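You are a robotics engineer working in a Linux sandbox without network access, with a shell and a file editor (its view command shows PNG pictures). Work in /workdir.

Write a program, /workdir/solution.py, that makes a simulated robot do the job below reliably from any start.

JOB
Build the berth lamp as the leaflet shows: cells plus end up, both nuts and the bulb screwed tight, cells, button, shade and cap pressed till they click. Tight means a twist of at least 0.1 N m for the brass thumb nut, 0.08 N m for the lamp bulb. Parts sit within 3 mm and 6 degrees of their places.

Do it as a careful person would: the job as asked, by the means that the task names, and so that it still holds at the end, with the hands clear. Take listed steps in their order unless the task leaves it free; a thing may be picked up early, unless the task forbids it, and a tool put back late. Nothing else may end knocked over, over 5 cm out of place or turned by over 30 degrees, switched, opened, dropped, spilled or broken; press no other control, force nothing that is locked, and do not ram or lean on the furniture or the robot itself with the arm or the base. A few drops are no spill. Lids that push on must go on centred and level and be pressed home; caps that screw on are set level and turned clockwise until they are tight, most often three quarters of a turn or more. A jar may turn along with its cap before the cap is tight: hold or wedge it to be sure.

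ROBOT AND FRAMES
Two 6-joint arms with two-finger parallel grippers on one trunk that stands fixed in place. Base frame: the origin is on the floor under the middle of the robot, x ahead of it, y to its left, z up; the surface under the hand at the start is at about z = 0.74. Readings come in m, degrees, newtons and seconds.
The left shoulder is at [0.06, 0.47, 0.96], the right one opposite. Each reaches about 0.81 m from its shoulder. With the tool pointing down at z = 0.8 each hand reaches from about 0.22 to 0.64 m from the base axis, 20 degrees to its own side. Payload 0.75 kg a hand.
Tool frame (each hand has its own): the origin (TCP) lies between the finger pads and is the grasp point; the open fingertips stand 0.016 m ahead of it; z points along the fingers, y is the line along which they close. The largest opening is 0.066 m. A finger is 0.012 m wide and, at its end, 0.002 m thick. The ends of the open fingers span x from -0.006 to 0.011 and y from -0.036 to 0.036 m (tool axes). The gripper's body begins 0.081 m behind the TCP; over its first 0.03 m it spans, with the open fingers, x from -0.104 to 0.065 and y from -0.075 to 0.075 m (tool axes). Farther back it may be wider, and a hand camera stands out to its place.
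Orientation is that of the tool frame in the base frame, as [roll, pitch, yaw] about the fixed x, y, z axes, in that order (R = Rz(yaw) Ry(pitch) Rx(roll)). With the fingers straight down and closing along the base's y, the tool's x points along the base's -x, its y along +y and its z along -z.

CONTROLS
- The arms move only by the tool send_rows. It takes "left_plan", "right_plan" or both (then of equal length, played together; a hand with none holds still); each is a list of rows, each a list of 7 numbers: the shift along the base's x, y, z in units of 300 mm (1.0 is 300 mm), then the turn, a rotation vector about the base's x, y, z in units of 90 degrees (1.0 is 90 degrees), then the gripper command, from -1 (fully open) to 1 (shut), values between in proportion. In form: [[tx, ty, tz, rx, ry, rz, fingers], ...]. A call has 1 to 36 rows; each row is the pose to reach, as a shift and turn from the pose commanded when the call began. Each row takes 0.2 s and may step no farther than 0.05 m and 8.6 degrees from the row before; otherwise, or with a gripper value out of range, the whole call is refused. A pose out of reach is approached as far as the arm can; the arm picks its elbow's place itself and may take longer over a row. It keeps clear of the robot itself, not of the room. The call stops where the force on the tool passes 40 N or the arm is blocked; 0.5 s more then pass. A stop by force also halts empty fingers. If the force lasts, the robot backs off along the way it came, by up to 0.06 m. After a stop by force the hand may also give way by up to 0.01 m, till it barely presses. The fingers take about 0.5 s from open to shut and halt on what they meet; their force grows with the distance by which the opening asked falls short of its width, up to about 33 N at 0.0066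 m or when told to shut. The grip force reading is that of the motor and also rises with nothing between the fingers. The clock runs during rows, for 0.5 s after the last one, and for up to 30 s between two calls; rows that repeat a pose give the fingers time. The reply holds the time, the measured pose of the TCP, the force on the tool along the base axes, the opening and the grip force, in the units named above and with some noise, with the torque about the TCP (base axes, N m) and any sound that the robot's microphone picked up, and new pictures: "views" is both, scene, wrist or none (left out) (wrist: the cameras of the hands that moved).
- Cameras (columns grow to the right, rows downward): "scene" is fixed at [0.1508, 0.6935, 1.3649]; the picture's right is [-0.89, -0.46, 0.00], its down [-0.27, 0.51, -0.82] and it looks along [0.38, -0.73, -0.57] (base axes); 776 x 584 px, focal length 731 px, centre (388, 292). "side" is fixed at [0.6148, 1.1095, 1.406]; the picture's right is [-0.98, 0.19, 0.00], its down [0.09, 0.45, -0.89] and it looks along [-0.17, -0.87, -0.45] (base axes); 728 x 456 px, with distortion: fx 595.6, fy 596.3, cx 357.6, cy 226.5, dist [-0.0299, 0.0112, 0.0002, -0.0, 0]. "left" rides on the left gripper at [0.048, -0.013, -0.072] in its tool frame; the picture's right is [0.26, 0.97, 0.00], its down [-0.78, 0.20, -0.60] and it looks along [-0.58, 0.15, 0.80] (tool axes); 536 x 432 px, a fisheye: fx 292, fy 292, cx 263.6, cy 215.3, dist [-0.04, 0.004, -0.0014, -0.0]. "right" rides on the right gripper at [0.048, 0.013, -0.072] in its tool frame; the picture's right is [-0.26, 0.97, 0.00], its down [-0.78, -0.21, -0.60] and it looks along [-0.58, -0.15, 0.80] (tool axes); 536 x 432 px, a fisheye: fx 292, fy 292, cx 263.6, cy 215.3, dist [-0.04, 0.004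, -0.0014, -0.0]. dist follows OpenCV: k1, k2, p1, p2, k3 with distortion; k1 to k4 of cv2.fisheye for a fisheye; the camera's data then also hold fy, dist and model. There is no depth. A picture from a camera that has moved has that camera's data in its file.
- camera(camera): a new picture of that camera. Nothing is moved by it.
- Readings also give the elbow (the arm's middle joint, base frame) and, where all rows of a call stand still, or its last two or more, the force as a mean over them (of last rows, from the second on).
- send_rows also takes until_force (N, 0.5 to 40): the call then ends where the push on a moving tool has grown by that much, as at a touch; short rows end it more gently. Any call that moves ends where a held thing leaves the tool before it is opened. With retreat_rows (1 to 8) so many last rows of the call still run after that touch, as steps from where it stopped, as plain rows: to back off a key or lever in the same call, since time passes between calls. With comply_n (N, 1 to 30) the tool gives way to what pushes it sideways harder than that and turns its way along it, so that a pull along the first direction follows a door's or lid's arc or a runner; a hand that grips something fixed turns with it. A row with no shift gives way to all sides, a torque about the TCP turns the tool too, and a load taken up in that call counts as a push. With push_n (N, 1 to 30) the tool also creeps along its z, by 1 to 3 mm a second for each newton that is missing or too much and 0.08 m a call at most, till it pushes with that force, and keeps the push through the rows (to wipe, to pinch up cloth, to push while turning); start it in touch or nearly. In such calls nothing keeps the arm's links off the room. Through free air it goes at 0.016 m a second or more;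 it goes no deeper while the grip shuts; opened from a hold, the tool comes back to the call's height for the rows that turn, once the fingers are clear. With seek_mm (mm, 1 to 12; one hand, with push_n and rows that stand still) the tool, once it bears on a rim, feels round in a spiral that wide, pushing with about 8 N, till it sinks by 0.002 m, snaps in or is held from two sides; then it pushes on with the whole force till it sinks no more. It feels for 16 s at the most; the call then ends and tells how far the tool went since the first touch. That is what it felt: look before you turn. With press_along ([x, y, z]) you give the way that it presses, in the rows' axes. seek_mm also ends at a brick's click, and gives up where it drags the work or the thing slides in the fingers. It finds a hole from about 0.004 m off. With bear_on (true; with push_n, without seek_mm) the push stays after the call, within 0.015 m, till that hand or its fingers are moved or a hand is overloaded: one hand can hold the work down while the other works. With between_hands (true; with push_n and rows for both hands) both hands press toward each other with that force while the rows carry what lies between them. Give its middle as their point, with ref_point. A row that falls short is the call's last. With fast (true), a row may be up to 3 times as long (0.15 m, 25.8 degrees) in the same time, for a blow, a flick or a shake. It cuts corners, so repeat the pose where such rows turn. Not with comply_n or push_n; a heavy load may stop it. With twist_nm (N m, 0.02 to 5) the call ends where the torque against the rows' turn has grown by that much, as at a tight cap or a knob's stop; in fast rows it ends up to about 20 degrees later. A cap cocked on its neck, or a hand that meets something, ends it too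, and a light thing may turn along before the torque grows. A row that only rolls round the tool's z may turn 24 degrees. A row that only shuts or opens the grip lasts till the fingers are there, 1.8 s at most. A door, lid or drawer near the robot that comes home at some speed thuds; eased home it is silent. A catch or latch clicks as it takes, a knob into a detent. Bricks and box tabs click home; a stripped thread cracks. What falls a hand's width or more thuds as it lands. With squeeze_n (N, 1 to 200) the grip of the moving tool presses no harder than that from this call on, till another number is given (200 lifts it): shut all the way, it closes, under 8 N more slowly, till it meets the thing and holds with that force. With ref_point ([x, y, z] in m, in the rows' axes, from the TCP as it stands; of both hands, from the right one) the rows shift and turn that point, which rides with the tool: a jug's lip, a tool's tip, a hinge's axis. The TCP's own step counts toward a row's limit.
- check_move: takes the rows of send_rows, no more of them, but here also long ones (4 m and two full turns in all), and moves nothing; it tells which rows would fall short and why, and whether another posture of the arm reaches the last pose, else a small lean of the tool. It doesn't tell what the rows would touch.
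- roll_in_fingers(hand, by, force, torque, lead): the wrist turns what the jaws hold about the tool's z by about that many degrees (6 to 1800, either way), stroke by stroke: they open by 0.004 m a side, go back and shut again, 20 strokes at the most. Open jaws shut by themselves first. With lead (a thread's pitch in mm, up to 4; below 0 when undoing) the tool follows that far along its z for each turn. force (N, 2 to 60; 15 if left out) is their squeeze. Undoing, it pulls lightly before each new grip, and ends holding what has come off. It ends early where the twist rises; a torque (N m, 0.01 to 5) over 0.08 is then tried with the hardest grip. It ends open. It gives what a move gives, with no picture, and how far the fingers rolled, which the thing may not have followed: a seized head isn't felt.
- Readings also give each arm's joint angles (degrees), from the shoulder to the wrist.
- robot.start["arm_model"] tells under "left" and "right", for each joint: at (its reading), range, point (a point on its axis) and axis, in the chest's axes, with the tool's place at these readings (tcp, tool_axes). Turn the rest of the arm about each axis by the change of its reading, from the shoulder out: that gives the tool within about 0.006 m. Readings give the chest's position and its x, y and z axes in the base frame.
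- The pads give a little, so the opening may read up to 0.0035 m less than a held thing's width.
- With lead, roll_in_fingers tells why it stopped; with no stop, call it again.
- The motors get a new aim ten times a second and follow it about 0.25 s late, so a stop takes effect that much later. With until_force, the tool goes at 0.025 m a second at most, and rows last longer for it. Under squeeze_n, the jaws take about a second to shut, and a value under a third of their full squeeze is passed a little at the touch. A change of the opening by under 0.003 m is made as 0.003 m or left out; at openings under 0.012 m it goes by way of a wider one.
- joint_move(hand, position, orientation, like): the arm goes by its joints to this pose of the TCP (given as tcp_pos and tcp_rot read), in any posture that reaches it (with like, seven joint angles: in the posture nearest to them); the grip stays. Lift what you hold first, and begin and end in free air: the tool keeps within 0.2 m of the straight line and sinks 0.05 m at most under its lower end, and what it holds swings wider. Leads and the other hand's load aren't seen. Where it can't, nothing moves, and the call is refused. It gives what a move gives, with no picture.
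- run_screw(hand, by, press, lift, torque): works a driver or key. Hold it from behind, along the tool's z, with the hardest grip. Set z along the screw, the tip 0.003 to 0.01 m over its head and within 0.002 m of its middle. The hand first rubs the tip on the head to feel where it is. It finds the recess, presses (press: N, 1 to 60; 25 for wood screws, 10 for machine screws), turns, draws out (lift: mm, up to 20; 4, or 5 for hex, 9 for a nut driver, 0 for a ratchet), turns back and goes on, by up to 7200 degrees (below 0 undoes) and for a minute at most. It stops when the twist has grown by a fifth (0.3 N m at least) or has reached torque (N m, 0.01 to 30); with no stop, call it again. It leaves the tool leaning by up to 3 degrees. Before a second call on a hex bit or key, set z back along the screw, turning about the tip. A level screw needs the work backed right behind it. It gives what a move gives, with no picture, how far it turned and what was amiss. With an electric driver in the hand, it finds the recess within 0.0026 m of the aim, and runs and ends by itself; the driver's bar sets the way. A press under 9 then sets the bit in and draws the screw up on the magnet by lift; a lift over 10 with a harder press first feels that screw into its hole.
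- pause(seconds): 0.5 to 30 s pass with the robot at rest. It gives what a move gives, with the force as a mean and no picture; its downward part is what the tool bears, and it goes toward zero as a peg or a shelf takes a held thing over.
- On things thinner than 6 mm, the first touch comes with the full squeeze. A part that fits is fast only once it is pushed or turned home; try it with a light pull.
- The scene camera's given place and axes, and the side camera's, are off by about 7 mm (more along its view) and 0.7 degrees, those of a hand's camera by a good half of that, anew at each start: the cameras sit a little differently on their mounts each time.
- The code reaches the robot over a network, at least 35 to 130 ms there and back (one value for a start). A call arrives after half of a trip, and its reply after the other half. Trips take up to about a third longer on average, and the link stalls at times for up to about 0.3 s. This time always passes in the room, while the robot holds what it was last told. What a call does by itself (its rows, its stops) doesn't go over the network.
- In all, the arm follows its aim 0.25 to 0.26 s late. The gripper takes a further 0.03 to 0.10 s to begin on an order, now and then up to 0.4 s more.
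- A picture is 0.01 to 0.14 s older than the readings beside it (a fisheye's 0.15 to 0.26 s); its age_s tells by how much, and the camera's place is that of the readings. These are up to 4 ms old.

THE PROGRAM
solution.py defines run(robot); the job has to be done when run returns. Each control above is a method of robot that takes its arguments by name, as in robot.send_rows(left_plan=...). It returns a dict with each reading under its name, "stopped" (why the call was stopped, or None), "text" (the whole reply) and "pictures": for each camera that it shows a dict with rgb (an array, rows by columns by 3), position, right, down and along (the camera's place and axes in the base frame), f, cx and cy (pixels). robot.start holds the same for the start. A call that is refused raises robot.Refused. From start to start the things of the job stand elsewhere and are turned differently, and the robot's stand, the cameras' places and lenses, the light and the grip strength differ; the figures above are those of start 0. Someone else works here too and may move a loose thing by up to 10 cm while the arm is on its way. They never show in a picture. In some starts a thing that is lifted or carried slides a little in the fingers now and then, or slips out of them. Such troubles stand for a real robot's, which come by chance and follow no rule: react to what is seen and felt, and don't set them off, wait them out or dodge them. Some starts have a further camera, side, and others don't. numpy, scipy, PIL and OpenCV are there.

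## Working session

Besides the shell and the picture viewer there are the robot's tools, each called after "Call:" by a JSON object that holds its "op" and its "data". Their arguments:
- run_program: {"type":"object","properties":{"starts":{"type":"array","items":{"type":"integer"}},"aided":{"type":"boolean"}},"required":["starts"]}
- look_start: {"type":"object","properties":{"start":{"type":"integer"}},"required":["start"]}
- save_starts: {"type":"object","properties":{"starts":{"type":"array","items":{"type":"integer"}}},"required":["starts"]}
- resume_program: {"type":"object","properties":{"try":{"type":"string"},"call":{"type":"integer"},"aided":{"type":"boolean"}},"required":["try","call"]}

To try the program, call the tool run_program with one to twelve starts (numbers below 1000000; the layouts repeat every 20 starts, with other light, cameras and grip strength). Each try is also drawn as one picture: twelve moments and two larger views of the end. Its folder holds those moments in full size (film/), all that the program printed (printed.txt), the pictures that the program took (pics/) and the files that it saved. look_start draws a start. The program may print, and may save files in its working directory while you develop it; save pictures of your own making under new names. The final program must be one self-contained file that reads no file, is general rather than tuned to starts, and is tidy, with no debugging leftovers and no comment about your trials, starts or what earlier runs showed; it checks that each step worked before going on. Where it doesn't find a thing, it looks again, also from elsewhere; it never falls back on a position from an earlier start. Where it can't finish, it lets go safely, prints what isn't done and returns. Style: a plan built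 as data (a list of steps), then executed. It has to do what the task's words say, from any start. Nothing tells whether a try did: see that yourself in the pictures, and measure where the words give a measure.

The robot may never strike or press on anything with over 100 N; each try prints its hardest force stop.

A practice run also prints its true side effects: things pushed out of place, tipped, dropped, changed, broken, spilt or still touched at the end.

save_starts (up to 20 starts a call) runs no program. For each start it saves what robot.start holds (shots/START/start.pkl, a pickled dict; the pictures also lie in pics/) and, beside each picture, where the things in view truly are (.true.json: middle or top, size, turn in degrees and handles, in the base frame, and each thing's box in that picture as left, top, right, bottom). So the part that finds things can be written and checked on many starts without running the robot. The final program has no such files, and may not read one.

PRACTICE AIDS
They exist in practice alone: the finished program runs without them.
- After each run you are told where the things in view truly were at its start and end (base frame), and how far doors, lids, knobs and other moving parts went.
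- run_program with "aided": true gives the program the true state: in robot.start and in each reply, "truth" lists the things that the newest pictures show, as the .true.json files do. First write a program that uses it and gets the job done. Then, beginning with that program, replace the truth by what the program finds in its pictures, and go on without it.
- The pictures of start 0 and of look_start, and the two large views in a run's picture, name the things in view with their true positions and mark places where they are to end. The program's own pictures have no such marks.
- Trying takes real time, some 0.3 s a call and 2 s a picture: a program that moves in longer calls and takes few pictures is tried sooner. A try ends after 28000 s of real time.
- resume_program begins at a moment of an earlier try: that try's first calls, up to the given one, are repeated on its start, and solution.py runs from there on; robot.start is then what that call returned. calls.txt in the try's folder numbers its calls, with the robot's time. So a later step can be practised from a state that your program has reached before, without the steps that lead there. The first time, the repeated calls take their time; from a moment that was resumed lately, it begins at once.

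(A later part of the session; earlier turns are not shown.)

```bash
cd /workdir && cat src/e_bench.py
```

```text
# ---------------------------------------------------------------- what is where

def sliding(shift, angle):
    """The covariance of a thing that can only slide and turn on a level top."""
    return spread([shift, shift, 0.05], [0.03, 0.03, angle])


class Part(Body):
    def __init__(self, kind, at):
        super().__init__(kind.solids, at)
        self.kind, self.seat, self.seen_from = kind, None, np.inf

    def move_to(self, T):
        """Takes a new pose; of those that look the same, the nearest."""
        spins = 360 if self.kind.is_round else 2 if self.kind is PLATE else 1
        self.pose = max(T @ pose(rotation=about(2, np.arange(spins) * 2 * np.pi / spins)),
                        key=lambda twin: np.sum(twin[:3, :3] * self.pose[:3, :3]))

    @property
    def middle(self):
        return apply(self.pose, self.kind.middle)

    @property
    def tilt(self):
        return angle_between(self.pose[:3, 2], EZ)


class Evidence:
    """How much better each pixel of a view suits each material than what the known bodies would show there."""

    PITCH = 4

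    def __init__(self, view, bodies):
        self.view, self.bodies = view, bodies
        columns, rows = -(-view.size // self.PITCH)
        pixels = np.mgrid[:rows, :columns][::-1].reshape(2, -1).T * self.PITCH + (self.PITCH - 1) / 2
        expected = np.where(view.shows(pixels), view.cast(bodies, pixels)[1], ANY)
        self.usual = np.zeros(view.codes.shape, np.float32)
        for colour in np.unique(expected):
            near = cv2.dilate(self.spread_out(expected == colour), np.ones((5, 5)))
            np.maximum(self.usual, near * ODDS[colour][view.codes], out=self.usual)
        self.unknown = self.spread_out(expected == ANY)

    def spread_out(self, flags):
        """A picture of full size from a flag for each sampled pixel."""
        width, height = self.view.size
        flags = np.uint8(flags).reshape(-(-height // self.PITCH), -1)
        return flags.repeat(self.PITCH, 0).repeat(self.PITCH, 1)[:height, :width]

    def weigh(self, pixels, colours):
        x, y = (np.clip(np.rint(pixels[..., k]), 0, self.view.size[k] - 1).astype(int) for k in (0, 1))
        odds = (ODDS[colours, self.view.codes[y, x]] + 0.25) / (self.usual[y, x] + 0.12)
        return np.where(self.unknown[y, x], 0, np.log(odds))

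    def blobs(self, kind):
        """The middles of unexplained patches that have the kind's colour and about its size, the likeliest first."""
        odd = np.uint8(ODDS[kind.colour][self.view.codes] > np.maximum(self.usual + 0.2, 0.4))
        odd = cv2.morphologyEx(cv2.morphologyEx(odd, cv2.MORPH_CLOSE, np.ones((3, 3))), cv2.MORPH_OPEN, np.ones((2, 2)))
        _, _, stats, middles = cv2.connectedComponentsWithStats(odd)
        places = self.view.on_level(middles[1:], TABLE_Z + kind.middle[2] / 2 + 6 * MM)
        radius = self.view.focal[0] * kind.reach / np.linalg.norm(places - self.view.eye, axis=1)
        size = stats[1:, cv2.CC_STAT_AREA] / radius ** 2
        order = np.argsort(np.abs(np.log(size / 1.5)))
        return [middles[1 + k] for k in order if 0.12 < size[k] < 9 and stats[1 + k, cv2.CC_STAT_AREA] > 12]

    def patch(self, part):
        """Evenly spread pixels that the part would cover, its materials there, the pixels' pitch and the share in view."""
        radius = 1.2 * self.view.focal[0] * part.kind.reach / norm(part.middle - self.view.eye)
        pixels = self.view.project(part.middle) + np.mgrid[-16:17, -16:17].reshape(2, -1).T * radius / 16
        depth, colours = cast([part], self.view.eye, self.view.rays(pixels))[:2]
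        covered = np.isfinite(depth)
        seen = covered & self.view.shows(pixels)
        seen[seen] = depth[seen] < self.view.cast(self.bodies, pixels[seen])[0] + 2 * MM
        return pixels[seen], colours[seen], radius / 16, seen.sum() / max(covered.sum(), 1)

    def support(self, part):
        """The evidence for the part: its sum, its mean against the usual one, and the share of the part in view."""
        pixels, colours, pitch, share = self.patch(part)
        total = self.weigh(pixels, colours).sum()
        return total * pitch ** 2, total / max(len(pixels), 1) / part.kind.vivid, share

    def slide(self, part):
        """Shifts the part along the table to where the evidence for it is greatest, and gives that evidence."""
        pixels, colours, pitch, _ = self.patch(part)
        shifts = np.mgrid[-7:8, -7:8].reshape(2, -1).T * pitch
        totals = self.weigh(pixels + shifts[:, None], colours).sum(1) - 0.01 * np.linalg.norm(shifts, axis=1)
        place = self.view.on_level(self.view.project(part.middle) + shifts[totals.argmax()], part.middle[2])
        part.pose = shifted(part.pose, place - part.middle)
        return totals.max() * pitch ** 2


class Bench:
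    """The arms, and all that is known of the things on the table."""

    def __init__(self, robot):
        self.robot = robot
        self.arms = [Arm(robot, side) for side in ('left', 'right')]
        self.table, self.platform = Body(TABLE, pose([0.55, 0, BOARD_Z])), Body(PLATFORM, pose())
        self.board, self.parts, self.foot_doubt = None, [], sliding(3, 3)

    def all_of(self, kind):
        return [part for part in self.parts if part.kind is kind]

    @property
    def foot(self):
        return next(iter(self.all_of(FOOT)), None)

    def ground(self):
        return [self.table, self.platform] + ([self.board] if self.board else [])

    def hand(self, arm):
        return Body(PALM + fingers(arm.gap), arm.tool)

    def others(self, arm, *apart):
        """What an arm's camera may see, apart from these bodies and what the arm holds."""
        hands = [self.hand(other) for other in self.arms if other is not arm]
        return [body for body in self.ground() + self.parts + hands if body not in apart and body is not arm.held]

    def floor(self, points):
        """The height of the table or the board under points."""
        on_board = (np.abs(apply(inverse(self.board.pose), points)[..., :2]) < BOARD_SIZE / 2).all(-1)
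        return np.where(on_board, BOARD_Z, TABLE_Z)

    def near_edge(self, part):
        return np.ptp(self.floor(apply(part.pose, part.kind.skin * 1.2))) > 0

    def settled(self, part):
        """The part sunk as low as tipping it a little lets it, as when it leans on the board's edge."""
        angles = np.arange(-24, 25, 3) * DEG
        tips = (about(0, angles)[:, None] @ about(1, angles)).reshape(-1, 3, 3) @ part.pose[:3, :3]
        points = (part.kind.skin - part.kind.middle) @ np.swapaxes(tips, 1, 2)
        heights = (self.floor(part.middle + points) - points[..., 2]).max(1)
        middle = np.r_[part.middle[:2], heights.min()]
        return Part(part.kind, pose(middle, tips[heights.argmin()]) @ pose(-part.kind.middle))

    def move_foot(self, to):
        """The parts on the lamp go with the foot."""
        self.foot.pose = to
        for part in self.parts:
            if part.seat is not None:
                part.pose = to @ part.seat

    def picture(self, arm):
        view = View(self.robot.camera(camera=arm.side)['pictures'][arm.side], arm.grey)
        from_camera = inverse(arm.calibration.mount())
        view.pose, view.doubt = arm.calibration.expect(arm.q)
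        view.arm, view.riders = arm, [Body(fingers(arm.gap), from_camera)]
        if arm.held:
            view.riders.append(Body(arm.held.solids, from_camera @ arm.in_hand))
        view.rebalance(self.others(arm))
        arm.grey = view.grey
        return view

    def find_mount(self, arm):
        """Finds where the hand's camera truly sits, by the fingers at two openings in its pictures."""
        mount, covariance = arm.calibration.mount(), spread(4, 0.35)
        for gap in (0.02, FULL_GAP):
            arm.open(gap)
            view = self.picture(arm)
            view.pose, view.riders = mount, []
            fit = Fit([view], [Body(fingers(arm.gap), pose())], {view: covariance}).roughly(2000).finely()
            mount, covariance = view.pose, fit.covariance(view) + spread(0.3, 0.02)
        arm.calibration = Calibration(arm.chain, mount, covariance)

    def register(self, view, board_doubt=None):
        """Corrects the view's pose, its arm and the foot by the board and the foot in the picture."""
        arm, foot = view.arm, self.foot
        free = {view: view.doubt, self.board: sliding(0.01, 0.001) if board_doubt is None else board_doubt}
        if foot and foot is not arm.held:
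            free[foot] = self.foot_doubt + sliding(0.2, 0.2)
        bodies = list(free)[1:]
        fit = Fit([view], bodies, free, self.others(arm, *bodies))
        if max(np.trace(doubt[:3, :3]) for doubt in free.values()) > (3 * MM) ** 2:
            fit.roughly()
        if fit.finely().hits.sum() < 25 or fit.share < 0.2:
            fit.undo()
            return fit
        arm.calibration.learn(view.pose, fit.covariance(view))
        if foot in free:
            self.foot_doubt = fit.covariance(foot)
            self.move_foot(foot.pose)
        if arm.held:
            arm.held.pose = arm.tool @ arm.in_hand
        return fit

    def look(self, arm):
        view = self.picture(arm)
        self.register(view)
        return view

    def refit(self, part, views, *apart):
        """Fits a resting part to these views; one that leans is less sure of its height and its tilt."""
        rise, lean = (3, 6) if abs(np.sin(2 * part.tilt)) > 0.07 else (0.5, 1)
        shift = max(2, part.kind.reach / MM / 10)
        fit = Fit(views, [part], {part: spread([shift, shift, rise], [lean, lean, 6])},
                  self.others(views[-1].arm, part, *apart), spacing=3.0)
        return (fit.roughly(300) if shift > 4 else fit).finely((5, 3, 2, 2))

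    def guesses(self, kind, view, pixel):
        """The ways in which a part of this kind may rest behind a pixel."""
        for attitude, floor in itertools.product(kind.attitudes(18), (TABLE_Z, BOARD_Z)):
            middle = view.on_level(pixel, apply(kind.resting(attitude, 0, 0, floor), kind.middle)[2])
            if floor in self.floor(middle + kind.reach / 3 * np.array([EX, EY, -EX, -EY])):
                yield Part(kind, kind.resting(attitude, *middle[:2], floor))

    def racked(self, view, pixel):
        """The ways in which a cell may stand in the rack behind a pixel."""
        for hole, k in itertools.product(RACK_HOLES, range(9)):
            at = pose(np.array([*hole, 10]) * MM, turn(heading(k * np.pi / 4) * (k > 0) * 14 * DEG))
            cell = Part(CELL, self.board.pose @ at @ pose(-7 * MM * EZ))
            if norm(view.on_level(pixel, cell.middle[2]) - cell.middle) < 0.025:
                yield cell

    def identify(self, kind, evidence, pixel, *known):
        """The part of this kind that best explains the surroundings of a pixel, if any does."""
        view = evidence.view
        parts = sorted(self.guesses(kind, view, pixel), key=lambda part: -evidence.slide(part))[:6]
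        for part in [part for part in parts[:3] if self.near_edge(part)]:
            for _ in range(2):
                part = self.settled(part)
                evidence.slide(part)
            parts.append(part)
        if kind is CELL:
            parts += sorted(self.racked(view, pixel), key=lambda part: -evidence.support(part)[0])[:3]
        best, most = None, 0
        self.tried = []
        for part in parts + [Part(kind, part.pose) for part in known]:
            edges = self.refit(part, [view], *known).share
            total, mean, share = evidence.support(part)
            part.seen_from, part.merit = norm(part.middle - view.eye), min(mean, 1.1) * edges
            part.score = (total, mean, share, edges); self.tried.append(part)
            if mean > 0.55 and share > 0.5 and part.merit > 0.27 and total * (0.2 + edges) > most:
                best, most = part, total * (0.2 + edges)
        return best

    def loose(self):
        return [part for part in self.parts if part.seat is None and all(part is not arm.held for arm in self.arms)]

    def missing(self):
        return [kind for k, kind in enumerate(STOCK) if STOCK[:k].count(kind) >= len(self.all_of(kind))]

    def check_known(self, view):
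        """Identifies anew the loose parts that a view shows changed, or from nearer by; forgets those that are gone."""
        for part in self.loose():
            distance = norm(part.middle - view.eye)
            if part.kind is FOOT or distance > 0.4 or not view.shows(view.project(part.middle)):
                continue
            evidence = Evidence(view, self.others(view.arm, part))
            _, mean, share = evidence.support(part)
            if share > 0.7 and (mean < 0.5 or distance < 0.7 * part.seen_from):
                found = self.identify(part.kind, evidence, view.project(part.middle), part)
                if found:
                    part.move_to(found.pose)
                    part.seen_from = distance
                elif mean < 0.3 and share > 0.85:
                    self.parts.remove(part)

    def find_missing(self, view):
        evidence = None
        for kind in self.missing():
            evidence = evidence or Evidence(view, self.others(view.arm))
            found = [self.identify(kind, evidence, pixel) for pixel in evidence.blobs(kind)[:5]]
            found = [part for part in found if part and part.middle[0] > 0.2]
            if found:
                self.parts.append(max(found, key=lambda part: part.merit))
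                evidence = None

    def find_board(self, view):
        """Finds the board as the oblong that holds the most grey and has the most of the table's green around it."""
        pitch = 5 * MM
        places = np.moveaxis(np.mgrid[0.2:1:pitch, -0.7:0.7:pitch, BOARD_Z:1], 0, -1)[:, :, 0]
        pixels = view.project(places)
        view.rebalance([self.table])
        greyness = view.shows(pixels) * (view.suits(pixels, GREY) - view.suits(pixels, MAT))
        inside, around = (cv2.boxFilter(greyness, -1, np.int32(size[::-1] / pitch), normalize=False)
                          for size in (BOARD_SIZE, BOARD_SIZE + 0.04))
        board = Part(BOARD, pose(places.reshape(-1, 3)[(2 * inside - around).argmax()]))
        self.table.pose = board.pose
        view.rebalance([self.table, board])
        fit = Fit([view], [board], {view: view.doubt, board: sliding(12, 2)}, [self.table]).roughly(2000).finely()
        self.table.pose = board.pose
        self.board = board if fit.share > 0.2 else None
        return fit
```

```bash
cd /workdir && cat src/f_plan.py src/z_dev.py
```

```text
# ---------------------------------------------------------------- room to move

TIP = np.array([3.5, 0, 16.3]) * MM
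FINGER_SKIN = {sign: np.vstack([solids[0].skin(9 * MM), solids[1].skin(30 * MM)]) for sign, solids in FINGERS.items()}
PALM_SKIN = skin(PALM, 24 * MM)
AMPLE = 0.02


def hand_pose(point, yaw=0.0, lean=0.0, toward=0.0):
    """The tool pointing down with its camera at azimuth yaw + 180, then leaning its fingers toward an azimuth."""
    return pose(point, about(2, toward) @ about(1, -lean) @ about(2, yaw - toward) @ about(1, np.pi))


def hand_skin(gap):
    """Points on the hand, and the margin that each should keep: the farther from the fingertips, the more."""
    points = np.vstack([*(FINGER_SKIN[sign] + sign * gap / 2 * EY for sign in FINGER_SKIN), PALM_SKIN])
    return points, 0.05 * (TIP[2] - points[:, 2])


def room(poses, points, margins, obstacles):
    """For each pose, how far these points stay from the obstacles beyond their margins, up to AMPLE.

    The obstacles are bodies, each with the distance that is to be kept from it on top of that.
    """
    placed = (poses[:, None, :3, :3] @ points[..., None])[..., 0] + poses[:, None, :3, 3]
    least = np.full(placed.shape[:2], AMPLE)
    for body, berth in obstacles:
        distance = body.distance(placed.reshape(-1, 3), AMPLE + berth + margins.max()).reshape(least.shape)
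        least = np.minimum(least, distance - margins - berth)
    return least.min(1)


def crowding(clearance):
    """A cost that grows as the room shrinks, and steeply once it is used up."""
    return np.exp(-np.maximum(clearance, 0) / (2 * MM)) + (np.minimum(clearance, 0) / (0.7 * MM)) ** 2


def lean_of(poses):
    return np.arccos(np.clip(-poses[..., 2, 2], -1, 1))


class Choice:
    """Tool poses in an array with a cost each. The room around one is reckoned only when it would be the best."""

    def __init__(self, arm, poses, costs, clearance):
        self.poses, self.clearance = poses, clearance
        self.costs = costs + strain(arm.posture(poses)) + strain(arm.posture(shifted(poses, 0.04 * EZ))) / 2
        self.costs[lean_of(poses) > 62 * DEG] = np.inf
        self.checked = ~np.isfinite(self.costs)

    def check(self, row):
        """Adds the crowding to the cheapest unchecked poses of a row; False if its best pose was checked already."""
        if self.checked[row, self.costs[row].argmin()]:
            return False
        columns = np.argsort(np.where(self.checked[row], np.inf, self.costs[row]))[:8]
        columns = columns[~self.checked[row, columns]]
        self.costs[row, columns] += crowding(self.clearance(row, self.poses[row, columns]))
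        self.checked[row, columns] = True
        return True

    def best(self, row):
        return self.poses[row, self.costs[row].argmin()]


def cheapest(*choices):
    """The row whose best poses cost least together, and that cost."""
    while True:
        totals = sum(choice.costs.min(1) for choice in choices)
        row = totals.argmin()
        if not any(choice.check(row) for choice in choices):
            return row, totals[row]


class Grip:
    """A way to hold a part: the tool's pose in the part's frame."""

    def __init__(self, at, width, cost):
        self.pose, self.width, self.cost = at, width, cost

    @property
    def opening(self):
        return min(self.width + 10 * MM, FULL_GAP)


def grips_of(kind):
    """Grips across the part from all slants; a part that tumbles may also be taken by its ends."""
    grips = []
    for (i, height), (j, depth) in itertools.product(enumerate(kind.heights), enumerate(kind.depths)):
        for slant in np.arange(-175, 181, 5) * DEG:
            at = pose(height * EZ, about(1, np.pi + slant)) @ pose(depth * EZ - TIP)
            grips.append(Grip(at, kind.width, 0.3 * i + 0.3 * j))
    if kind in (CELL, NUT, BUTTON):
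        for sign in (1, -1):
            at = pose(kind.middle, about(0, sign * np.pi / 2)) @ pose(3.5 * MM * EZ - TIP)
            grips.append(Grip(at, kind.height, 1.0))
    return grips


def spun(T, count=24):
    """The pose turned about its own z in even steps, beginning with its x as upright as can be."""
    up = T[2, :3] if abs(T[2, 2]) < 0.9 else EX
    return T @ pose(rotation=about(2, azimuth(up) + np.arange(count) * 2 * np.pi / count))


class Mover(Bench):
    """Plans the hands' poses and the ways between them."""

    def obstacles(self, arm, *apart):
        berths = {self.table: 0.3 * MM, self.board: 0.3 * MM, self.platform: 0.012}
        found = [(body, berths.get(body, 1.5 * MM if body in self.parts else 0.025)) for body in self.others(arm, *apart)]
        return found + ([(Body(SURROUNDINGS, self.board.pose), 0)] if self.board else [])

    def clearance(self, arm, poses, gap, *apart, rise=0.0):
        """The room that the hand has at these poses, and on its way up from them."""
        obstacles = self.obstacles(arm, *apart)
        steps = np.arange(0, rise + 1e-6, 0.015)
        return np.min([room(shifted(poses, step * EZ), *hand_skin(gap), obstacles) for step in steps], 0)

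    def travel(self, arm, T):
        """Goes to a pose by the joints, raising the shoulder on the way as far as it takes to pass all things."""
        arm.regain_aim()
        goal = arm.posture(T)
        points, margins = hand_skin(arm.gap)
        if arm.held:
            points = np.vstack([points, apply(arm.in_hand, arm.held.kind.skin)])
            margins = np.r_[margins, np.zeros(len(arm.held.kind.skin))]
        ways = []
        for rise in np.array([0, 4, 8, 14, 22, 32]) * DEG:
            corners, way = [arm.q, arm.q - rise * LIFT, goal - rise * LIFT, goal], [arm.q]
            for a, b in zip(corners, corners[1:]):
                count = int(np.ceil(np.abs((b - a) / [3.5, 3, 4, 7, 7, 7.5]).max() / DEG))
                way += [a + (b - a) * k / count for k in range(1, count + 1)] + [b] * int(rise > 0)
            clearance = room(arm.calibration.tool(np.array(way)), points, margins, self.obstacles(arm))
            steps = np.arange(len(way))
            wanted = np.minimum(clearance[0] + steps * 2 * MM, clearance[-1] + steps[::-1] * 2 * MM)
            ways.append(((clearance - np.minimum(wanted, 0.016)).min(), way))
            if ways[-1][0] > -3 * MM:
                break
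        arm.follow(max(ways, key=lambda way: way[0])[1])

    def viewpoint(self, arm, point, axis=EZ, distance=0.05):
        """A pose with a point in plain view beyond the open fingers, seen aslant from above and from beside an axis."""
        angles = np.arange(0, 360, 20) * DEG
        yaw, lean, toward = (a.ravel() for a in np.meshgrid(angles, np.array([0, 15, 30, 42]) * DEG, angles))
        poses = hand_pose(point, yaw, lean, toward) @ pose([0, 0, -distance])
        sight = unit(point - (poses @ arm.calibration.mount())[:, :3, 3])
        costs = (8 * (sight[:, 2] + 0.85)) ** 2 + 3 * (sight @ (axis * [1, 1, 0])) ** 2 + lean
        costs += 0.2 * np.abs(arm.posture(poses) - arm.q).max(1) - 0.3 * sight @ unit((self.board.place - point) * [1, 1, 0])
        choice = Choice(arm, poses[None], costs[None], lambda _, some: self.clearance(arm, some, FULL_GAP) - 0.01)
        if cheapest(choice)[1] > 30:
            raise Failed(f'the {arm.side} hand has no room to look from')
        return choice.best(0)

    def plan_move(self, arm, part, goals, costs=0.0, slant_cost=1.0):
        """The best grip to take a part to one of these poses: its cost, the grip, and the tool's pose to take it."""
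        grips = grips_of(part.kind)
        holds = np.array([grip.pose for grip in grips])[:, None]
        spins = spun(part.pose)
        takes = spins @ holds
        if not part.kind.is_round:
            goals = goals[:1] @ inverse(part.pose) @ spins
        puts = goals @ holds
        clearance = lambda row, poses: self.clearance(arm, poses, grips[row].opening, part, rise=0.03)
        take = Choice(arm, takes, np.array([[grip.cost] for grip in grips]) + lean_of(takes) ** 2
                      + (takes[..., 2, 1] / 0.25) ** 2, clearance)
        put = Choice(arm, puts, costs + slant_cost * lean_of(puts) ** 2 + (puts[..., 2, 1] / 0.25) ** 2, clearance)
        row, cost = cheapest(take, put)
        return cost, grips[row], take.best(row)

    def plan_put(self, arm, goals, costs=0.0):
        """The best of these poses for the part in hand, and its cost."""
        puts = (goals @ inverse(arm.in_hand))[None]
        put = Choice(arm, puts, costs + lean_of(puts) ** 2 + (puts[..., 2, 1] / 0.25) ** 2,
                     lambda _, poses: self.clearance(arm, poses, arm.gap + 10 * MM, rise=0.03))
        return cheapest(put)[1], put.best(0) @ arm.in_hand


# ---------------------------------------------------------------- dev harness
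import pickle, time, os, traceback
np.set_printoptions(precision=2, suppress=True, linewidth=200)
U = np.repeat([MM, DEG], 3)


class Recorder:
    def __init__(s, robot):
        s.robot, s.start, s.Refused, s.n, s.log, s.t = robot, robot.start, robot.Refused, 0, [], robot.start['time_s']
        s.truth = robot.start.get('truth')

    def __getattr__(s, name):
        def call(**a):
            s.n += 1
            r = getattr(s.robot, name)(**a)
            s.t = r.get('time_s', s.t); s.truth = r.get('truth') or s.truth
            s.log.append({**{k: v for k, v in r.items() if k not in ('pictures', 'truth')}, 'call': name, 'args': a, 'n': s.n})
            return r
        return call

    def __reduce__(s):
        return (int, (0,))


DETAIL = open('detail.txt', 'w')
def note(*a):
    print('[%d %.0fs]' % (REC.n, REC.t), *a, file=DETAIL, flush=True)
def say(*a):
    note(*a); print('[%d %.0fs]' % (REC.n, REC.t), *a)
def extras(r):
    return {k: v for k, v in r.items() if not k.startswith(('left_', 'right_', 'chest', 'left joints', 'right joints', 'truth', 'text', 'pictures', 'time_s', 'arm_model')) and v is not None}
def show(arm, tag):
    say(tag, arm.side, 'tcp', arm.tool[:3, 3] / MM, 'F', np.array(arm.reply[arm.side + '_contact_force']), 'gap %.1f' % (arm.gap / MM), extras(arm.reply))

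FITS = []
_finely = Fit.finely
def finely(s, *a, **k):
    _finely(s, *a, **k)
    v = s.views[-1]
    FITS.append(dict(n=REC.n, pose=v.pose, grey=v.grey, share=s.share, hits=s.hits, edges=s.edges,
                     bodies=[(b.solids, b.pose) for b in s.bodies], others=[(b.solids, b.pose) for b in s.others],
                     riders=[(b.solids, b.pose) for b in v.riders]))
    return s
Fit.finely = finely


def plain(x):
    if isinstance(x, Solid):
        return {'class': type(x).__name__, **{k: plain(v) for k, v in vars(x).items()}}
    if isinstance(x, dict):
        return {k: plain(v) for k, v in x.items()}
    if isinstance(x, (list, tuple)):
        return type(x)(plain(v) for v in x)
    return x


import io
class Saver(pickle.Pickler):
    def persistent_id(s, o):
        if isinstance(o, Recorder): return 'REC'
        if isinstance(o, type) and globals().get(o.__name__) is o: return o.__name__
        return SHARED.get(id(o))
class Loader(pickle.Unpickler):
    def persistent_load(s, name): return REC if name == 'REC' else globals()[name]
SHARED = {id(v): k for k, v in list(globals().items()) if k.isupper() and (isinstance(v, list) and v and isinstance(v[0], Solid) or type(v).__name__ == 'Kind')}
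def dump(o, name):
    with open(name, 'wb') as f: Saver(f).dump(o)
def checkpoint(bench, tag):
    dump(bench, 'state_%d.pkl' % REC.n); note('CHECKPOINT', tag)
def resume(path):
    bench = Loader(open(path, 'rb')).load(); REC.n = int(path.split('_')[-1][:-4]); return bench
def true_things():
    T = {}
    for t in REC.truth or []: T[t['name'], tuple(t.get('centre', ()))] = t
    return [t for t in T.values() if 'yaw' in t]

MOVES = []
_learn = Friction.learn
def learn(s, aim, q, directions):
    MOVES.append((REC.n, id(s), aim, q, directions, s.state.copy(), aim - s.aim(q, directions))); _learn(s, aim, q, directions)
Friction.learn = learn

LOOKS = {}
_picture = Bench.picture
def picture(s, arm):
    f = io.BytesIO(); Saver(f).dump(s); LOOKS[REC.n + 1] = (f.getvalue(), arm.side, true_things())
    v = _picture(s, arm); v.n = REC.n; return v
Bench.picture = picture

_register = Bench.register
def register(s, view, *a):
    before = view.arm.tool; f = _register(s, view, *a)
    note('   look', view.arm.side, 'share %.2f' % f.share, f.hits, f.edges, 'corr', difference(view.arm.tool, before) / U, *(['foot', s.foot.place / MM, '%.1f' % (azimuth(s.foot.pose[:3, 0]) / DEG)] if s.foot else []))
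    return f
Bench.register = register


_run = globals().get('experiment') or globals().get('run')
def run(robot):
    global REC
    REC = Recorder(robot); t0 = time.process_time()
    try:
        (globals().get('experiment') or _run)(REC)
    except Exception:
        print(traceback.format_exc()[-900:]); note(traceback.format_exc())
    finally:
        pickle.dump(REC.log, open('log.pkl', 'wb')); dump(FITS, 'fits.pkl'); dump(MOVES, 'moves.pkl'); dump(LOOKS, 'looks.pkl'); note('cpu', time.process_time() - t0)
```

```bash
cd /workdir && cat src/c_view.py; cat tools/fake.py; cat exp/e7.py; cat exp/e5.py
```

```text
# ---------------------------------------------------------------- pictures

def colour_features(rgb):
    """Red and blue against green, and brightness against the board's grey, all as logarithms."""
    logs = np.log(np.maximum(rgb, 0) + 0.06)
    return np.stack([logs[..., 0] - logs[..., 1], logs[..., 2] - logs[..., 1], logs.max(-1)], -1)


def palette_table():
    """How well each of 64 by 64 by 64 white-balanced colours suits each material, and then its absence (0 to 1)."""
    levels = (np.arange(64, dtype=np.float32) / 44) ** 2
    features = colour_features(np.stack(np.meshgrid(levels, levels, levels, indexing='ij'), -1).reshape(-1, 3))
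    odds = np.zeros((ANY + 1, len(features)), np.float32)
    for colour, middle, scatter in PALETTE:
        away = (((features - np.float32(middle)) / np.float32(scatter)) ** 2).sum(1)
        np.maximum(odds[colour], 1 / (1 + (away / 7) ** 3), out=odds[colour])
    odds[ANY] = 1
    return np.vstack([odds, 1 - odds])


ODDS, ALL_BUT = palette_table(), ANY + 1


class View:
    """One picture with its lens and the camera's pose."""

    def __init__(self, picture, grey=None):
        self.rgb = np.asarray(picture['rgb'], np.float32)
        self.size = np.array(self.rgb.shape[1::-1])
        self.focal = np.array([picture['f'], picture.get('fy', picture['f'])])
        self.middle = np.array([picture['cx'], picture['cy']])
        self.fisheye = picture.get('model') == 'fisheye'
        self.bend = np.asarray(picture.get('dist', [0, 0]), float)[:4 if self.fisheye else 2]
        axes = np.array([picture['right'], picture['down'], picture['along']]).T
        self.pose = pose(picture['position'], Rotation.from_matrix(axes).as_matrix())
        self.riders = []
        self.balance(np.array([1, 1.03, 1]) * (135 if self.fisheye else 112) if grey is None else grey)

    def balance(self, grey):
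        self.grey = np.asarray(grey, np.float32)
        self.image = cv2.GaussianBlur(self.rgb, (0, 0), 0.6) / self.grey
        levels = np.minimum(np.sqrt(self.image) * 44 + 0.5, 63).astype(np.int32)
        self.codes = levels[..., 0] << 12 | levels[..., 1] << 6 | levels[..., 2]

    def grid(self, pitch):
        pixels = np.mgrid[pitch // 2:self.size[0]:pitch, pitch // 2:self.size[1]:pitch].reshape(2, -1).T
        return pixels[self.shows(pixels)]

    def rebalance(self, bodies):
        """Sets the white balance by where the board's top and the table should show."""
        pixels = self.grid(14)
        colours = self.cast(bodies, pixels)[1]
        greys = self.rgb[pixels[:, 1], pixels[:, 0]] / np.where((colours == MAT)[:, None], MAT_TO_GREY, 1) + 1
        away = np.abs(colour_features(greys / self.grey) * [1, 1, 0.25]).max(1)
        usable = np.isin(colours, (GREY, MAT)) & (away < 0.15)
        if usable.sum() > 20:
            greys = greys[usable]
            self.balance(np.median(greys / greys[:, 1:2], 0) * np.median(greys[:, 1]))

    @property
    def eye(self):
        return self.pose[:3, 3]

    def stretch(self, r):
        return 1 + sum(k * r ** (2 * i + 2) for i, k in enumerate(self.bend))

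    def project(self, points):
        local = apply(inverse(self.pose), points)
        off = np.hypot(local[..., 0], local[..., 1]) + 1e-12
        angle = np.minimum(np.arctan2(off, local[..., 2]), 1.4 if self.fisheye else 1.0)
        r = angle if self.fisheye else np.tan(angle)
        return local[..., :2] * (r * self.stretch(r) / off)[..., None] * self.focal + self.middle

    def rays(self, pixels):
        flat = (np.asarray(pixels, float) - self.middle) / self.focal
        r = seen = np.linalg.norm(flat, axis=-1, keepdims=True) + 1e-12
        for _ in range(6):
            r = seen / self.stretch(r)
        angle = r if self.fisheye else np.arctan(r)
        return np.concatenate([flat / seen * np.sin(angle), np.cos(angle)], -1) @ self.pose[:3, :3].T

    def on_level(self, pixels, z):
        """Where the rays of these pixels pass the height z."""
        rays = self.rays(pixels)
        return self.eye + rays * ((z - self.eye[2]) / np.minimum(rays[..., 2:], -1e-3))

    def shows(self, pixels, margin=3):
        inside = ((pixels >= margin) & (pixels <= self.size - 1 - margin)).all(-1)
        if self.fisheye:
            inside &= np.linalg.norm(pixels - self.middle, axis=-1) < 1.05 * self.focal[0] - margin
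        return inside

    def suits(self, pixels, colours):
        """How well the picture suits these materials at these pixels."""
        x, y = (np.clip(np.rint(pixels[..., k]), 0, self.size[k] - 1).astype(int) for k in (0, 1))
        return ODDS[colours, self.codes[y, x]]

    def cast(self, bodies, pixels):
        riders = [Body(rider.solids, self.pose @ rider.pose) for rider in self.riders]
        return cast(list(bodies) + riders, self.eye, self.rays(pixels))


class Outline:
    """The edges of some bodies that a view should show, and the materials on their two sides."""

    SIDE = 1.3

    def __init__(self, view, bodies, others=(), spacing=6.0):
        self.view, self.bodies = view, bodies
        found = []
        for number, body in enumerate(bodies):
            eye = apply(inverse(body.pose), view.eye)
            nearest = max(min(norm(s.centre - eye) for s in body.solids), 0.05)
            p, t, keep, solid = solid_edges(body.solids, eye, max(spacing * nearest / view.focal[0], 1.2 * MM))
            found.append((apply(body.pose, p[keep]), t[keep] @ body.pose[:3, :3].T, np.full(keep.sum(), number),
                          solid[keep]))
        points, tangents, owner, solid = (np.concatenate(column) for column in zip(*found))
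        pixels = view.project(points)
        along = view.project(points + 1e-4 * tangents) - pixels
        keep = view.shows(pixels, 4)
        points, pixels, owner, solid = points[keep], pixels[keep], owner[keep], solid[keep]
        normals = unit(along[keep]) @ np.array([[0, 1], [-1, 0]])
        distance = np.linalg.norm(points - view.eye, axis=1)
        sides = np.concatenate([pixels - self.SIDE * normals, pixels + self.SIDE * normals])
        depth, colour, upward, met, which = (a.reshape(2, -1) for a in view.cast([*bodies, *others], sides))
        behind = depth > distance - 1.5 * MM - 4 * distance / view.focal[0]
        own = (which == solid) & (met == owner)
        seen = own.any(0) & (own | behind).all(0) & behind.any(0) & ~((colour == ANY) & (met >= 0)).any(0)
        colour = np.where(met < 0, ALL_BUT + colour[::-1], colour)
        rise = np.where(colour[0] == colour[1], np.round(upward[1] - upward[0]), 0)
        keep = seen & ((colour[0] != colour[1]) | (rise != 0))
        self.owner, self.normals = owner[keep], normals[keep]
        self.colours, self.rise = colour[:, keep], np.sign(rise[keep])
        self.local = points[keep]
        for number, body in enumerate(bodies):
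            self.local[self.owner == number] = apply(inverse(body.pose), self.local[self.owner == number])

    def keep(self, index):
        self.owner, self.normals, self.rise = self.owner[index], self.normals[index], self.rise[index]
        self.local, self.colours = self.local[index], self.colours[:, index]

    def points(self):
        poses = np.array([body.pose for body in self.bodies])[self.owner]
        return np.einsum('nij,nj->ni', poses[:, :3, :3], self.local) + poses[:, :3, 3]

    def linearise(self, movers):
        """The edge pixels, and how they move (x, y by 6 numbers a mover) as the movers are nudged."""
        points = self.points()
        pixels = self.view.project(points)
        slope = np.stack([self.view.project(points + 1e-5 * axis) - pixels for axis in np.eye(3)], -1) / 1e-5
        rates = np.zeros((len(points), 2, 6 * len(movers)))
        for k, mover in enumerate(movers):
            share = -np.ones(len(points)) if mover is self.view else np.array(
                [body is mover for body in self.bodies], float)[self.owner]
            lever = (points - mover.pose[:3, 3])[:, None]
            rates[:, :, 6 * k:6 * k + 6] = share[:, None, None] * np.concatenate([slope, np.cross(lever, slope)], -1)
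        return pixels, rates

    def agreement(self, pixels, side):
        """How well the materials beside these pixels suit the edges."""
        before = self.view.suits(pixels - side * self.normals, self.colours[0])
        return before * self.view.suits(pixels + side * self.normals, self.colours[1])

    def search(self, pixels, reach):
        """Looks across each edge for the step between its materials: its offset and a trust in it."""
        steps = np.arange(-reach - 2, reach + 2.01, 0.5)
        line = (pixels + steps[:, None, None] * self.normals).astype(np.float32)
        rgb = cv2.remap(self.view.image, line[..., 0], line[..., 1], cv2.INTER_LINEAR, borderMode=cv2.BORDER_REPLICATE)
        change = rgb[5:-3] - rgb[3:-5]
        slope = np.linalg.norm(change, axis=-1)
        contrast = slope / (0.15 + rgb[4:-4].max(-1))
        suits = self.view.suits(line[:-8], self.colours[0]) * self.view.suits(line[8:], self.colours[1])
        suits = suits * (change.sum(-1) * self.rise >= 0)
        peak = (slope >= np.roll(slope, 1, 0)) & (slope >= np.roll(slope, -1, 0))
        peak[[0, -1]] = False
        trust = peak * suits * contrast ** 2 / (contrast ** 2 + 0.06 ** 2)
        best = (trust * np.sqrt(contrast) / (1 + (steps[4:-4, None] / reach) ** 2)).argmax(0)
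        best, column = np.clip(best, 1, len(slope) - 2), np.arange(len(pixels))
        a, b, c = (slope[best + k, column] for k in (-1, 0, 1))
        fine = np.clip(0.5 * (a - c) / np.minimum(a - 2 * b + c, -1e-6), -0.5, 0.5)
        return steps[4:-4][best] + 0.5 * fine, trust[best, column]


class Fit:
    """Nudges cameras and bodies till the bodies' edges lie on the pictures' edges.

    free maps each view or body that may move to the covariance of its pose.
    """

    EDGE_NOISE = 1.2

    def __init__(self, views, bodies, free, others=(), spacing=6.0):
        self.views, self.bodies, self.others, self.spacing = views, bodies, others, spacing
        self.movers = list(free)
        self.first = [mover.pose.copy() for mover in self.movers]
        self.prior = np.zeros((6 * len(free),) * 2)
        for k, covariance in enumerate(free.values()):
            self.prior[6 * k:6 * k + 6, 6 * k:6 * k + 6] = covariance + 1e-12 * np.eye(6)
        self.evidence = np.zeros_like(self.prior)
        self.hits, self.edges = np.zeros(len(bodies)), np.zeros(len(bodies))

    def outlines(self):
        outlines = [Outline(view, self.bodies, self.others, self.spacing) for view in self.views]
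        return [outline for outline in outlines if len(outline.owner)]

    def offset(self):
        return np.concatenate([difference(m.pose, T) for m, T in zip(self.movers, self.first)])

    def nudge(self, step):
        for k, mover in enumerate(self.movers):
            mover.pose = nudged(mover.pose, step[6 * k:6 * k + 6])

    def undo(self):
        for mover, T in zip(self.movers, self.first):
            mover.pose = T

    def roughly(self, draws=700, rounds=5):
        """Draws poses from the prior, and again around the best ones, by the materials alone."""
        random = np.random.default_rng(1)
        samples = []
        for outline in self.outlines():
            outline.keep(random.permutation(np.flatnonzero(outline.rise == 0))[:250])
            samples.append((outline, *outline.linearise(self.movers)))
        if not sum(len(pixels) for _, pixels, _ in samples):
            return self
        root = np.linalg.cholesky(self.prior)
        elite = np.zeros((1, len(root)))
        for k in range(rounds):
            width = 1.2 * 0.5 ** k
            trials = elite[random.integers(len(elite), size=draws)] + width * random.normal(size=(draws, len(root)))
            trials = np.vstack([elite, trials])
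            score = -0.3 * (trials ** 2).sum(1)
            for outline, pixels, rates in samples:
                moved = pixels + np.einsum('nij,mj->mni', rates @ root, trials, optimize=True)
                score += sum(outline.agreement(moved, side).sum(1) for side in (2, 2 + 8 * width / 1.2))
            elite = trials[np.argsort(-score)[:12]]
        self.nudge(root @ elite[0])
        return self

    def finely(self, reaches=(8, 5, 3, 2)):
        for k, reach in enumerate(reaches):
            if k % 2 == 0 or k == len(reaches) - 1:
                outlines = self.outlines()
            found = []
            for outline in outlines:
                pixels, rates = outline.linearise(self.movers)
                found.append((np.einsum('ni,nij->nj', outline.normals, rates), *outline.search(pixels, reach),
                              outline.owner))
            if not found:
                return self
            rows, offsets, trust, owner = map(np.concatenate, zip(*found))
            step, information = np.zeros(len(self.prior)), np.linalg.inv(self.prior)
            for scale in np.geomspace(reach, max(0.22 * reach, 0.5), 6):
                weight = trust / (1 + ((offsets - rows @ step) / scale) ** 2) ** 2
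                self.evidence = (rows.T * weight) @ rows / self.EDGE_NOISE ** 2
                pull = (rows.T * weight) @ offsets / self.EDGE_NOISE ** 2 - information @ self.offset()
                step = np.linalg.solve(self.evidence + information, pull)
            self.nudge(step)
        good = (trust > 0.25) & (np.abs(offsets - rows @ step) < 1.0)
        self.hits = np.bincount(owner, good, len(self.bodies))
        self.edges = np.bincount(owner, minlength=len(self.bodies))
        return self

    @property
    def share(self):
        """The share of the edges that the pictures confirm."""
        return self.hits.sum() / max(self.edges.sum(), 10)

    def covariance(self, mover):
        k = 6 * self.movers.index(mover)
        return np.linalg.inv(self.evidence + np.linalg.inv(self.prior))[k:k + 6, k:k + 6]
"""Offline stand-in for the robot: for catching crashes and planner failures only."""
exec(open('/workdir/tools/lib.py').read())
import runpy, time
RGB={GREY:(135,139,135),MAT:(86,110,84),WOOD:(170,130,75),BLUE:(60,100,175),GREEN:(45,125,70),WHITE:(215,210,195),CREAM:(215,205,170),BRASS:(135,108,48),DARK:(22,22,20),STEEL:(118,114,102),HOLE:(30,28,22),ANY:(28,28,26)}
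LUT=np.array([RGB[k] for k in range(12)],float)
NAMES = {'green cell': CELL, 'brass thumb nut': NUT, 'lamp bulb': BULB, 'dimmer button': BUTTON, 'shade cap': CAP, 'lamp shade': SHADE, 'contact plate': PLATE, 'lamp foot': FOOT}
class Refused(Exception): pass
class Fake:
    Refused=Refused
    def __init__(s,n,trouble=0):
        s.rng=np.random.default_rng(n); s.start=dict(start(n%20)); s.t=0; s.n=0; s.trouble=trouble
        T=truth(n%20 if n%20!=15 else 0); s.start['truth']=T
        c=[t for t in T if t['name']=='lamp foot'][0]['centre']; o=np.array([c[0]+.02+(.05 if n%20==15 else 0),c[1],.752])
        s.board=Body(BOARD.solids,pose(o)); s.table=Body([block(2000,2000,-10,0,MAT)],pose([.7,0,TABLE_Z])); s.parts=[]
        for t in T:
            k=NAMES.get(t['name'])
            if not k: continue
            x,y,z=t['centre']; x+=(.05 if n%20==15 else 0)
            if k is FOOT: P=pose(o-.005*EX)
            elif k is PLATE: P=pose([x,y,.752],about(2,12*DEG))
            else:
                R=about(2,s.rng.uniform(0,6.28))@about(1,round(t['tilt']/90)*np.pi/2)
                P=k.resting(R,x,y,.755 if k is CELL and t['tilt']<10 else s.floor([x,y]))
            s.parts.append(Part(k,P))
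        s.arms={}
        for side in('left','right'):
            A=Arm(s,side); A.cmd=A.chain.forward(A.friction.aim(A.q)); A.true=copy.deepcopy(A.calibration); A.part=None; A.want=-1
            A.true.state=s.rng.multivariate_normal(np.zeros(30),A.true.covariance*.6); A.true.state[24:]=0; s.arms[side]=A
        s.foot=[p for p in s.parts if p.kind is FOOT][0]; s.sounds=[]
    def floor(s,p): return BOARD_Z if (np.abs(np.array(p[:2])-s.board.pose[:2,3])<BOARD_SIZE/2).all() else TABLE_Z
    def reply(s,**k):
        r={'time_s':s.t,'stopped':None,'text':' '.join(s.sounds),'pictures':{},'truth':s.start['truth'],**k}
        if s.sounds: r['sound']=' '.join(s.sounds)
        s.sounds=[]
        for side,A in s.arms.items():
            T=A.chain.forward(A.q)
            r.update({side+'_tcp_pos':T[:3,3].round(4).tolist(),side+'_tcp_rot':Rotation.from_matrix(T[:3,:3]).as_euler('xyz',degrees=True).round(1).tolist(),side+'_joint angles':np.insert(A.q/DEG,2,0).round(1).tolist(),side+'_finger_gap':round(A.gap,4),side+'_contact_force':[0,0,0],side+'_torque':[0,0,0],side+'_grip_force':0})
        return r
    def step(s,A,grip):
        aim=A.chain.backward(A.cmd); lead=np.array([.2,1.3,.6,.15,.3,.25])*DEG
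        rest=aim+Friction.SAG*gravity_load(aim); q=np.clip(A.q,rest-lead,rest+lead)
        A.q=q+(q!=A.q)*s.rng.normal(size=6)*Friction.SCATTER*.6
        if 'contact' in HOOKS: HOOKS['contact'](s,A)
        T=A.true.tool(A.q); want=(1-grip)/2*FULL_GAP
        if A.part is not None and want>A.gap+.002:
            p=A.part; A.part=None
            if 'release' in HOOKS: HOOKS['release'](s,A,p)
        if A.part is None and want<A.gap:
            for p in s.parts:
                pts=apply(inverse(T)@p.pose,skin(p.solids,3*MM)); pts=pts[(abs(pts[:,0]-.003)<.008)&(pts[:,2]>-.01)&(pts[:,2]<.0163)&(abs(pts[:,1])<A.gap/2+.001)]
                if len(pts)>2 and np.ptp(pts[:,1])>want:
                    A.part=p; A.gap=np.ptp(pts[:,1]); A.hold=inverse(T)@p.pose
                    if p.seat is None: A.hold[1,3]-=(pts[:,1].max()+pts[:,1].min())/2
                    break
        if A.part is None: A.gap=want
        elif A.part.seat is None: A.part.pose=T@A.hold
        s.t+=.2
    def send_rows(s,left_plan=None,right_plan=None,views=None,**k):
        for side,plan in(('left',left_plan),('right',right_plan)):
            if plan is None: continue
            A=s.arms[side]; T0=A.cmd; assert 1<=len(plan)<=36
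            for row in plan:
                T=nudged(T0,np.array(row[:6])*np.repeat([.3,90*DEG],3)); d=difference(T,A.cmd); assert norm(d[:3])<.0501 and norm(d[3:])<(24 if norm(d[:3])<1e-4 else 8.61)*DEG and abs(row[6])<=1,(d/U,row)
                A.cmd=T; s.step(A,row[6]); A.want=row[6]
        s.t+=.5; return s.reply()
    def joint_move(s,hand,position,orientation,like=None):
        A=s.arms[hand]; A.cmd=pose(position,Rotation.from_euler('xyz',orientation,degrees=True).as_matrix()); s.step(A,A.want); return s.reply()
    def pause(s,seconds): s.t+=seconds; return s.reply()
    def roll_in_fingers(s,**k): return HOOKS['roll'](s,**k)
    def camera(s,camera):
        A=s.arms[camera]; pic=dict(s.start['pictures'][camera]); v=View(pic); T=A.true.tool(A.q); v.pose=T@A.true.mount()
        px=np.mgrid[:432,:536][::-1].reshape(2,-1).T
        _,c,up,_,_=cast([s.table,s.board,*s.parts,Body(fingers(A.gap),T)],v.eye,v.rays(px))
        im=(LUT[c]*(0.8+0.2*np.clip(up,0,1))[:,None]).reshape(432,536,3)
        pic['rgb']=np.clip(cv2.GaussianBlur(im,(0,0),.7)+s.rng.normal(size=im.shape)*1.5,0,255).astype(np.uint8)
        s.n+=1; cv2.imwrite('last.png',pic['rgb'][:,:,::-1]); return {'pictures':{camera:pic}}
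HOOKS={}
if os.path.exists('/workdir/tools/fake_hooks.py'): exec(open('/workdir/tools/fake_hooks.py').read())
if __name__=='__main__':
    n=int(sys.argv[1]); d='/workdir/out/fake%d'%n; os.makedirs(d,exist_ok=True); os.chdir(d); t=time.time()
    f=Fake(n,*map(float,sys.argv[2:])); runpy.run_path('/workdir/solution.py')['run'](f); print('fake time %.0f, pictures %d, real %.0f'%(f.t,f.n,time.time()-t))

NAMES = {'green cell': CELL, 'brass thumb nut': NUT, 'lamp bulb': BULB, 'dimmer button': BUTTON, 'shade cap': CAP, 'lamp shade': SHADE, 'contact plate': PLATE, 'lamp foot': FOOT}
def experiment(robot):
    b = Mover(robot); T = true_things(); L, R = b.arms
    for arm, s in ((L, 1), (R, -1)):
        b.travel(arm, hand_pose([0.30, s * 0.30, 1.0])); b.find_mount(arm)
    views = []
    for arm, s in ((L, 1), (R, -1)):
        for p, yaw, lean, toward in (([0.40, 0.10, 1.0], 0, 0, 0), ([0.42, 0.30, 0.96], 0, 0, 0), ([0.42, 0.12, 0.95], -90, 10, -45), ([0.40, 0.22, 0.95], 100, 0, 0), ([0.55, 0.25, 0.95], -20, 15, 0)):
            b.travel(arm, hand_pose(np.array(p) * [1, s, 1], s * yaw * DEG, lean * DEG, s * toward * DEG))
            v = b.picture(arm)
            if not b.board:
                c = [t for t in T if t['name'] == 'lamp foot'][0]['centre']; o = np.array([c[0] + 0.02, c[1], 0.752])
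                b.board = Part(BOARD, pose(o)); b.parts = [Part(FOOT, pose(o - 0.005 * EX)), Part(PLATE, pose(o + [.04, .16, 0], turn(12 * DEG * EZ)))]
                b.parts += [Part(SHADE, pose([*t['centre'][:2], 0.752])) for t in T if t['name'] == 'lamp shade']
            b.register(v); T = T + true_things()
        seen = []
        for t in T[::-1]:
            c = np.array(t.get('centre'))
            if t['name'] not in NAMES or t['name'] == 'lamp foot' or (c[1] - o[1]) * s < 0.0 and t['name'] != 'green cell' or t['name'] == 'green cell' and s < 0 or any(norm(c - x) < 0.012 for x in seen): continue
            seen.append(c)
            if t['name'] == 'lamp shade': c = c + 0.05 * EZ
            for k, axis in enumerate((EX, EY) if t['name'] in ('brass thumb nut', 'dimmer button') else (EX,)):
                try: b.travel(arm, b.viewpoint(arm, c, axis, 0.06))
                except Failed as e: say(t['name'], e); continue
                b.look(arm); note('CLOSE', t['name'], t['centre'], t['tilt'])
        b.travel(arm, hand_pose([0.30, s * 0.30, 1.0]))
        say(arm.side, 'mount', arm.calibration.state[18:24] / U, 'offsets', arm.calibration.state[:6] / DEG, 'lead', arm.friction.state[:, 1] / DEG)
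    checkpoint(b, 'end')

def experiment(robot):
    b = Bench(robot); T = from_truth(b)
    o = b.board.pose[:3, 3]
    b.parts.append(Body(PLATE, pose(o + [.04, .16, 0], turn(12 * DEG * EZ))))
    b.parts += [Body(SHADE, pose([*t['centre'][:2], 0.752])) for t in T if t['name'] == 'lamp shade']
    arm, other = b.arms['left'], b.arms['right']
    other.go(hand_pose([0.33, -0.33, 0.98]))
    def look(tag, **k):
        before = arm.tool; f = b.look(arm, **k)
        note(tag, 'share %.2f' % f.share, f.hits, 'corr', difference(arm.tool, before) / U, 'foot', b.foot.pose[:3, 3] / MM, '%.2f' % (azimuth(b.foot.pose[:3, 0]) / DEG))
    look('start')
    F = b.foot.pose[:3, 3]
    for p, yaw, lean in ((F + [-0.10, 0.10, 0.16], -30, 10), (F + [-0.05, 0.03, 0.14], 10, 35), (F + [-0.04, 0, 0.09], 0, 42)):
        arm.go(hand_pose(p, yaw * DEG, lean * DEG, 0)); look('near')
    arm.open(0.032)
    G = hand_pose([0, 0, 0], 0, 42 * DEG, 0); G[:3, 3] = np.array([-0.001, 0, 0.0195]) - G[:3, :3] @ [8.8 * MM, 0, 16.3 * MM]
    for back in (0.03, 0.012):
        arm.go(shifted(b.foot.pose @ G, back * EZ)); look('above')
        e = arm.settle(shifted(b.foot.pose @ G, back * EZ), tolerance=(1, 1, 2, 1, 1, 1)); note('settle', e, difference(arm.tool, shifted(b.foot.pose @ G, back * EZ)) / U)
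    arm.go(b.foot.pose @ G, 0.005); note('at', difference(arm.tool, b.foot.pose @ G) / U)
    arm.settle(b.foot.pose @ G, tolerance=(1.5, 1.5, 1, 1, 1, 1.5), tries=3); note('at', difference(arm.tool, b.foot.pose @ G) / U)
    look('at'); arm.shut(); show(arm, 'shut'); look('shut'); checkpoint(b, 'shut')
    start = arm.tool; arm.held, arm.in_hand = b.foot, inverse(arm.tool) @ b.foot.pose
    for k in range(1, 7):
        arm.follow([arm.posture(shifted(start, 0.008 * k * EZ))], free=False); show(arm, 'lift %d' % k)
    look('lifted'); robot.camera(camera='side'); say([(t['centre'], t['tilt']) for t in REC.truth if t['name'] == 'lamp foot'])
    arm.go(shifted(arm.tool, 0.025 * EZ)); show(arm, 'up')
    yaw = -70 * DEG if o[1] > 0 else 0
    goal = pose([0.33, -0.03 if o[1] > 0 else -0.06, 0.74], turn(yaw * EZ))
    arm.go(shifted(goal, 0.045 * EZ) @ inverse(arm.in_hand), 0.015); show(arm, 'over'); look('over'); robot.camera(camera='side')
    arm.go(shifted(goal, -0.008 * EZ) @ inverse(arm.in_hand), 0.006, free=False); show(arm, 'down')
    b.foot.pose = arm.tool @ arm.in_hand; b.foot.pose = pose([*b.foot.pose[:2, 3], 0.74], turn(azimuth(b.foot.pose[:3, 0]) * EZ))
    arm.open(0.03); arm.held = None; arm.lose_aim(); show(arm, 'open')
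    arm.go(shifted(arm.tool, 0.07 * EZ), 0.015); look('left it', watched={b.foot: sliding(4, 4)}); checkpoint(b, 'moved')
    F = b.foot.pose[:3, 3]
    for yaw in (-150, -100, -50, 0):
        arm.go(hand_pose(F + [0, 0.02, 0.13], yaw * DEG)); look('roll')
    say('mount', arm.calibration.state[18:24] / U, 'offsets', arm.calibration.state[:6] / DEG)
    rng = np.random.default_rng(0); errs = []
    for k in range(10):
        goal = hand_pose(F + [0, 0.02, 0.125] + rng.normal(size=3) * 0.008, -30 * DEG); arm.go(goal); e = []
        for i in range(6):
            d = difference(arm.tool @ pose([0, 0, 0.03]), goal @ pose([0, 0, 0.03])) / U; e.append(np.hypot(*d[:2])); note('   ', d)
            if arm.settle(goal, (0, 0, 0.03), (0.35, 0.35, 2, .7, .7, 1), 0) < 1: break
            arm.settle(goal, (0, 0, 0.03), (0.35, 0.35, 2, .7, .7, 1), 1)
        errs.append(np.round(e, 1).tolist())
    say(errs, arm.friction.lead / DEG)
    arm.go(hand_pose([0.33, 0.25, 0.98]))
```

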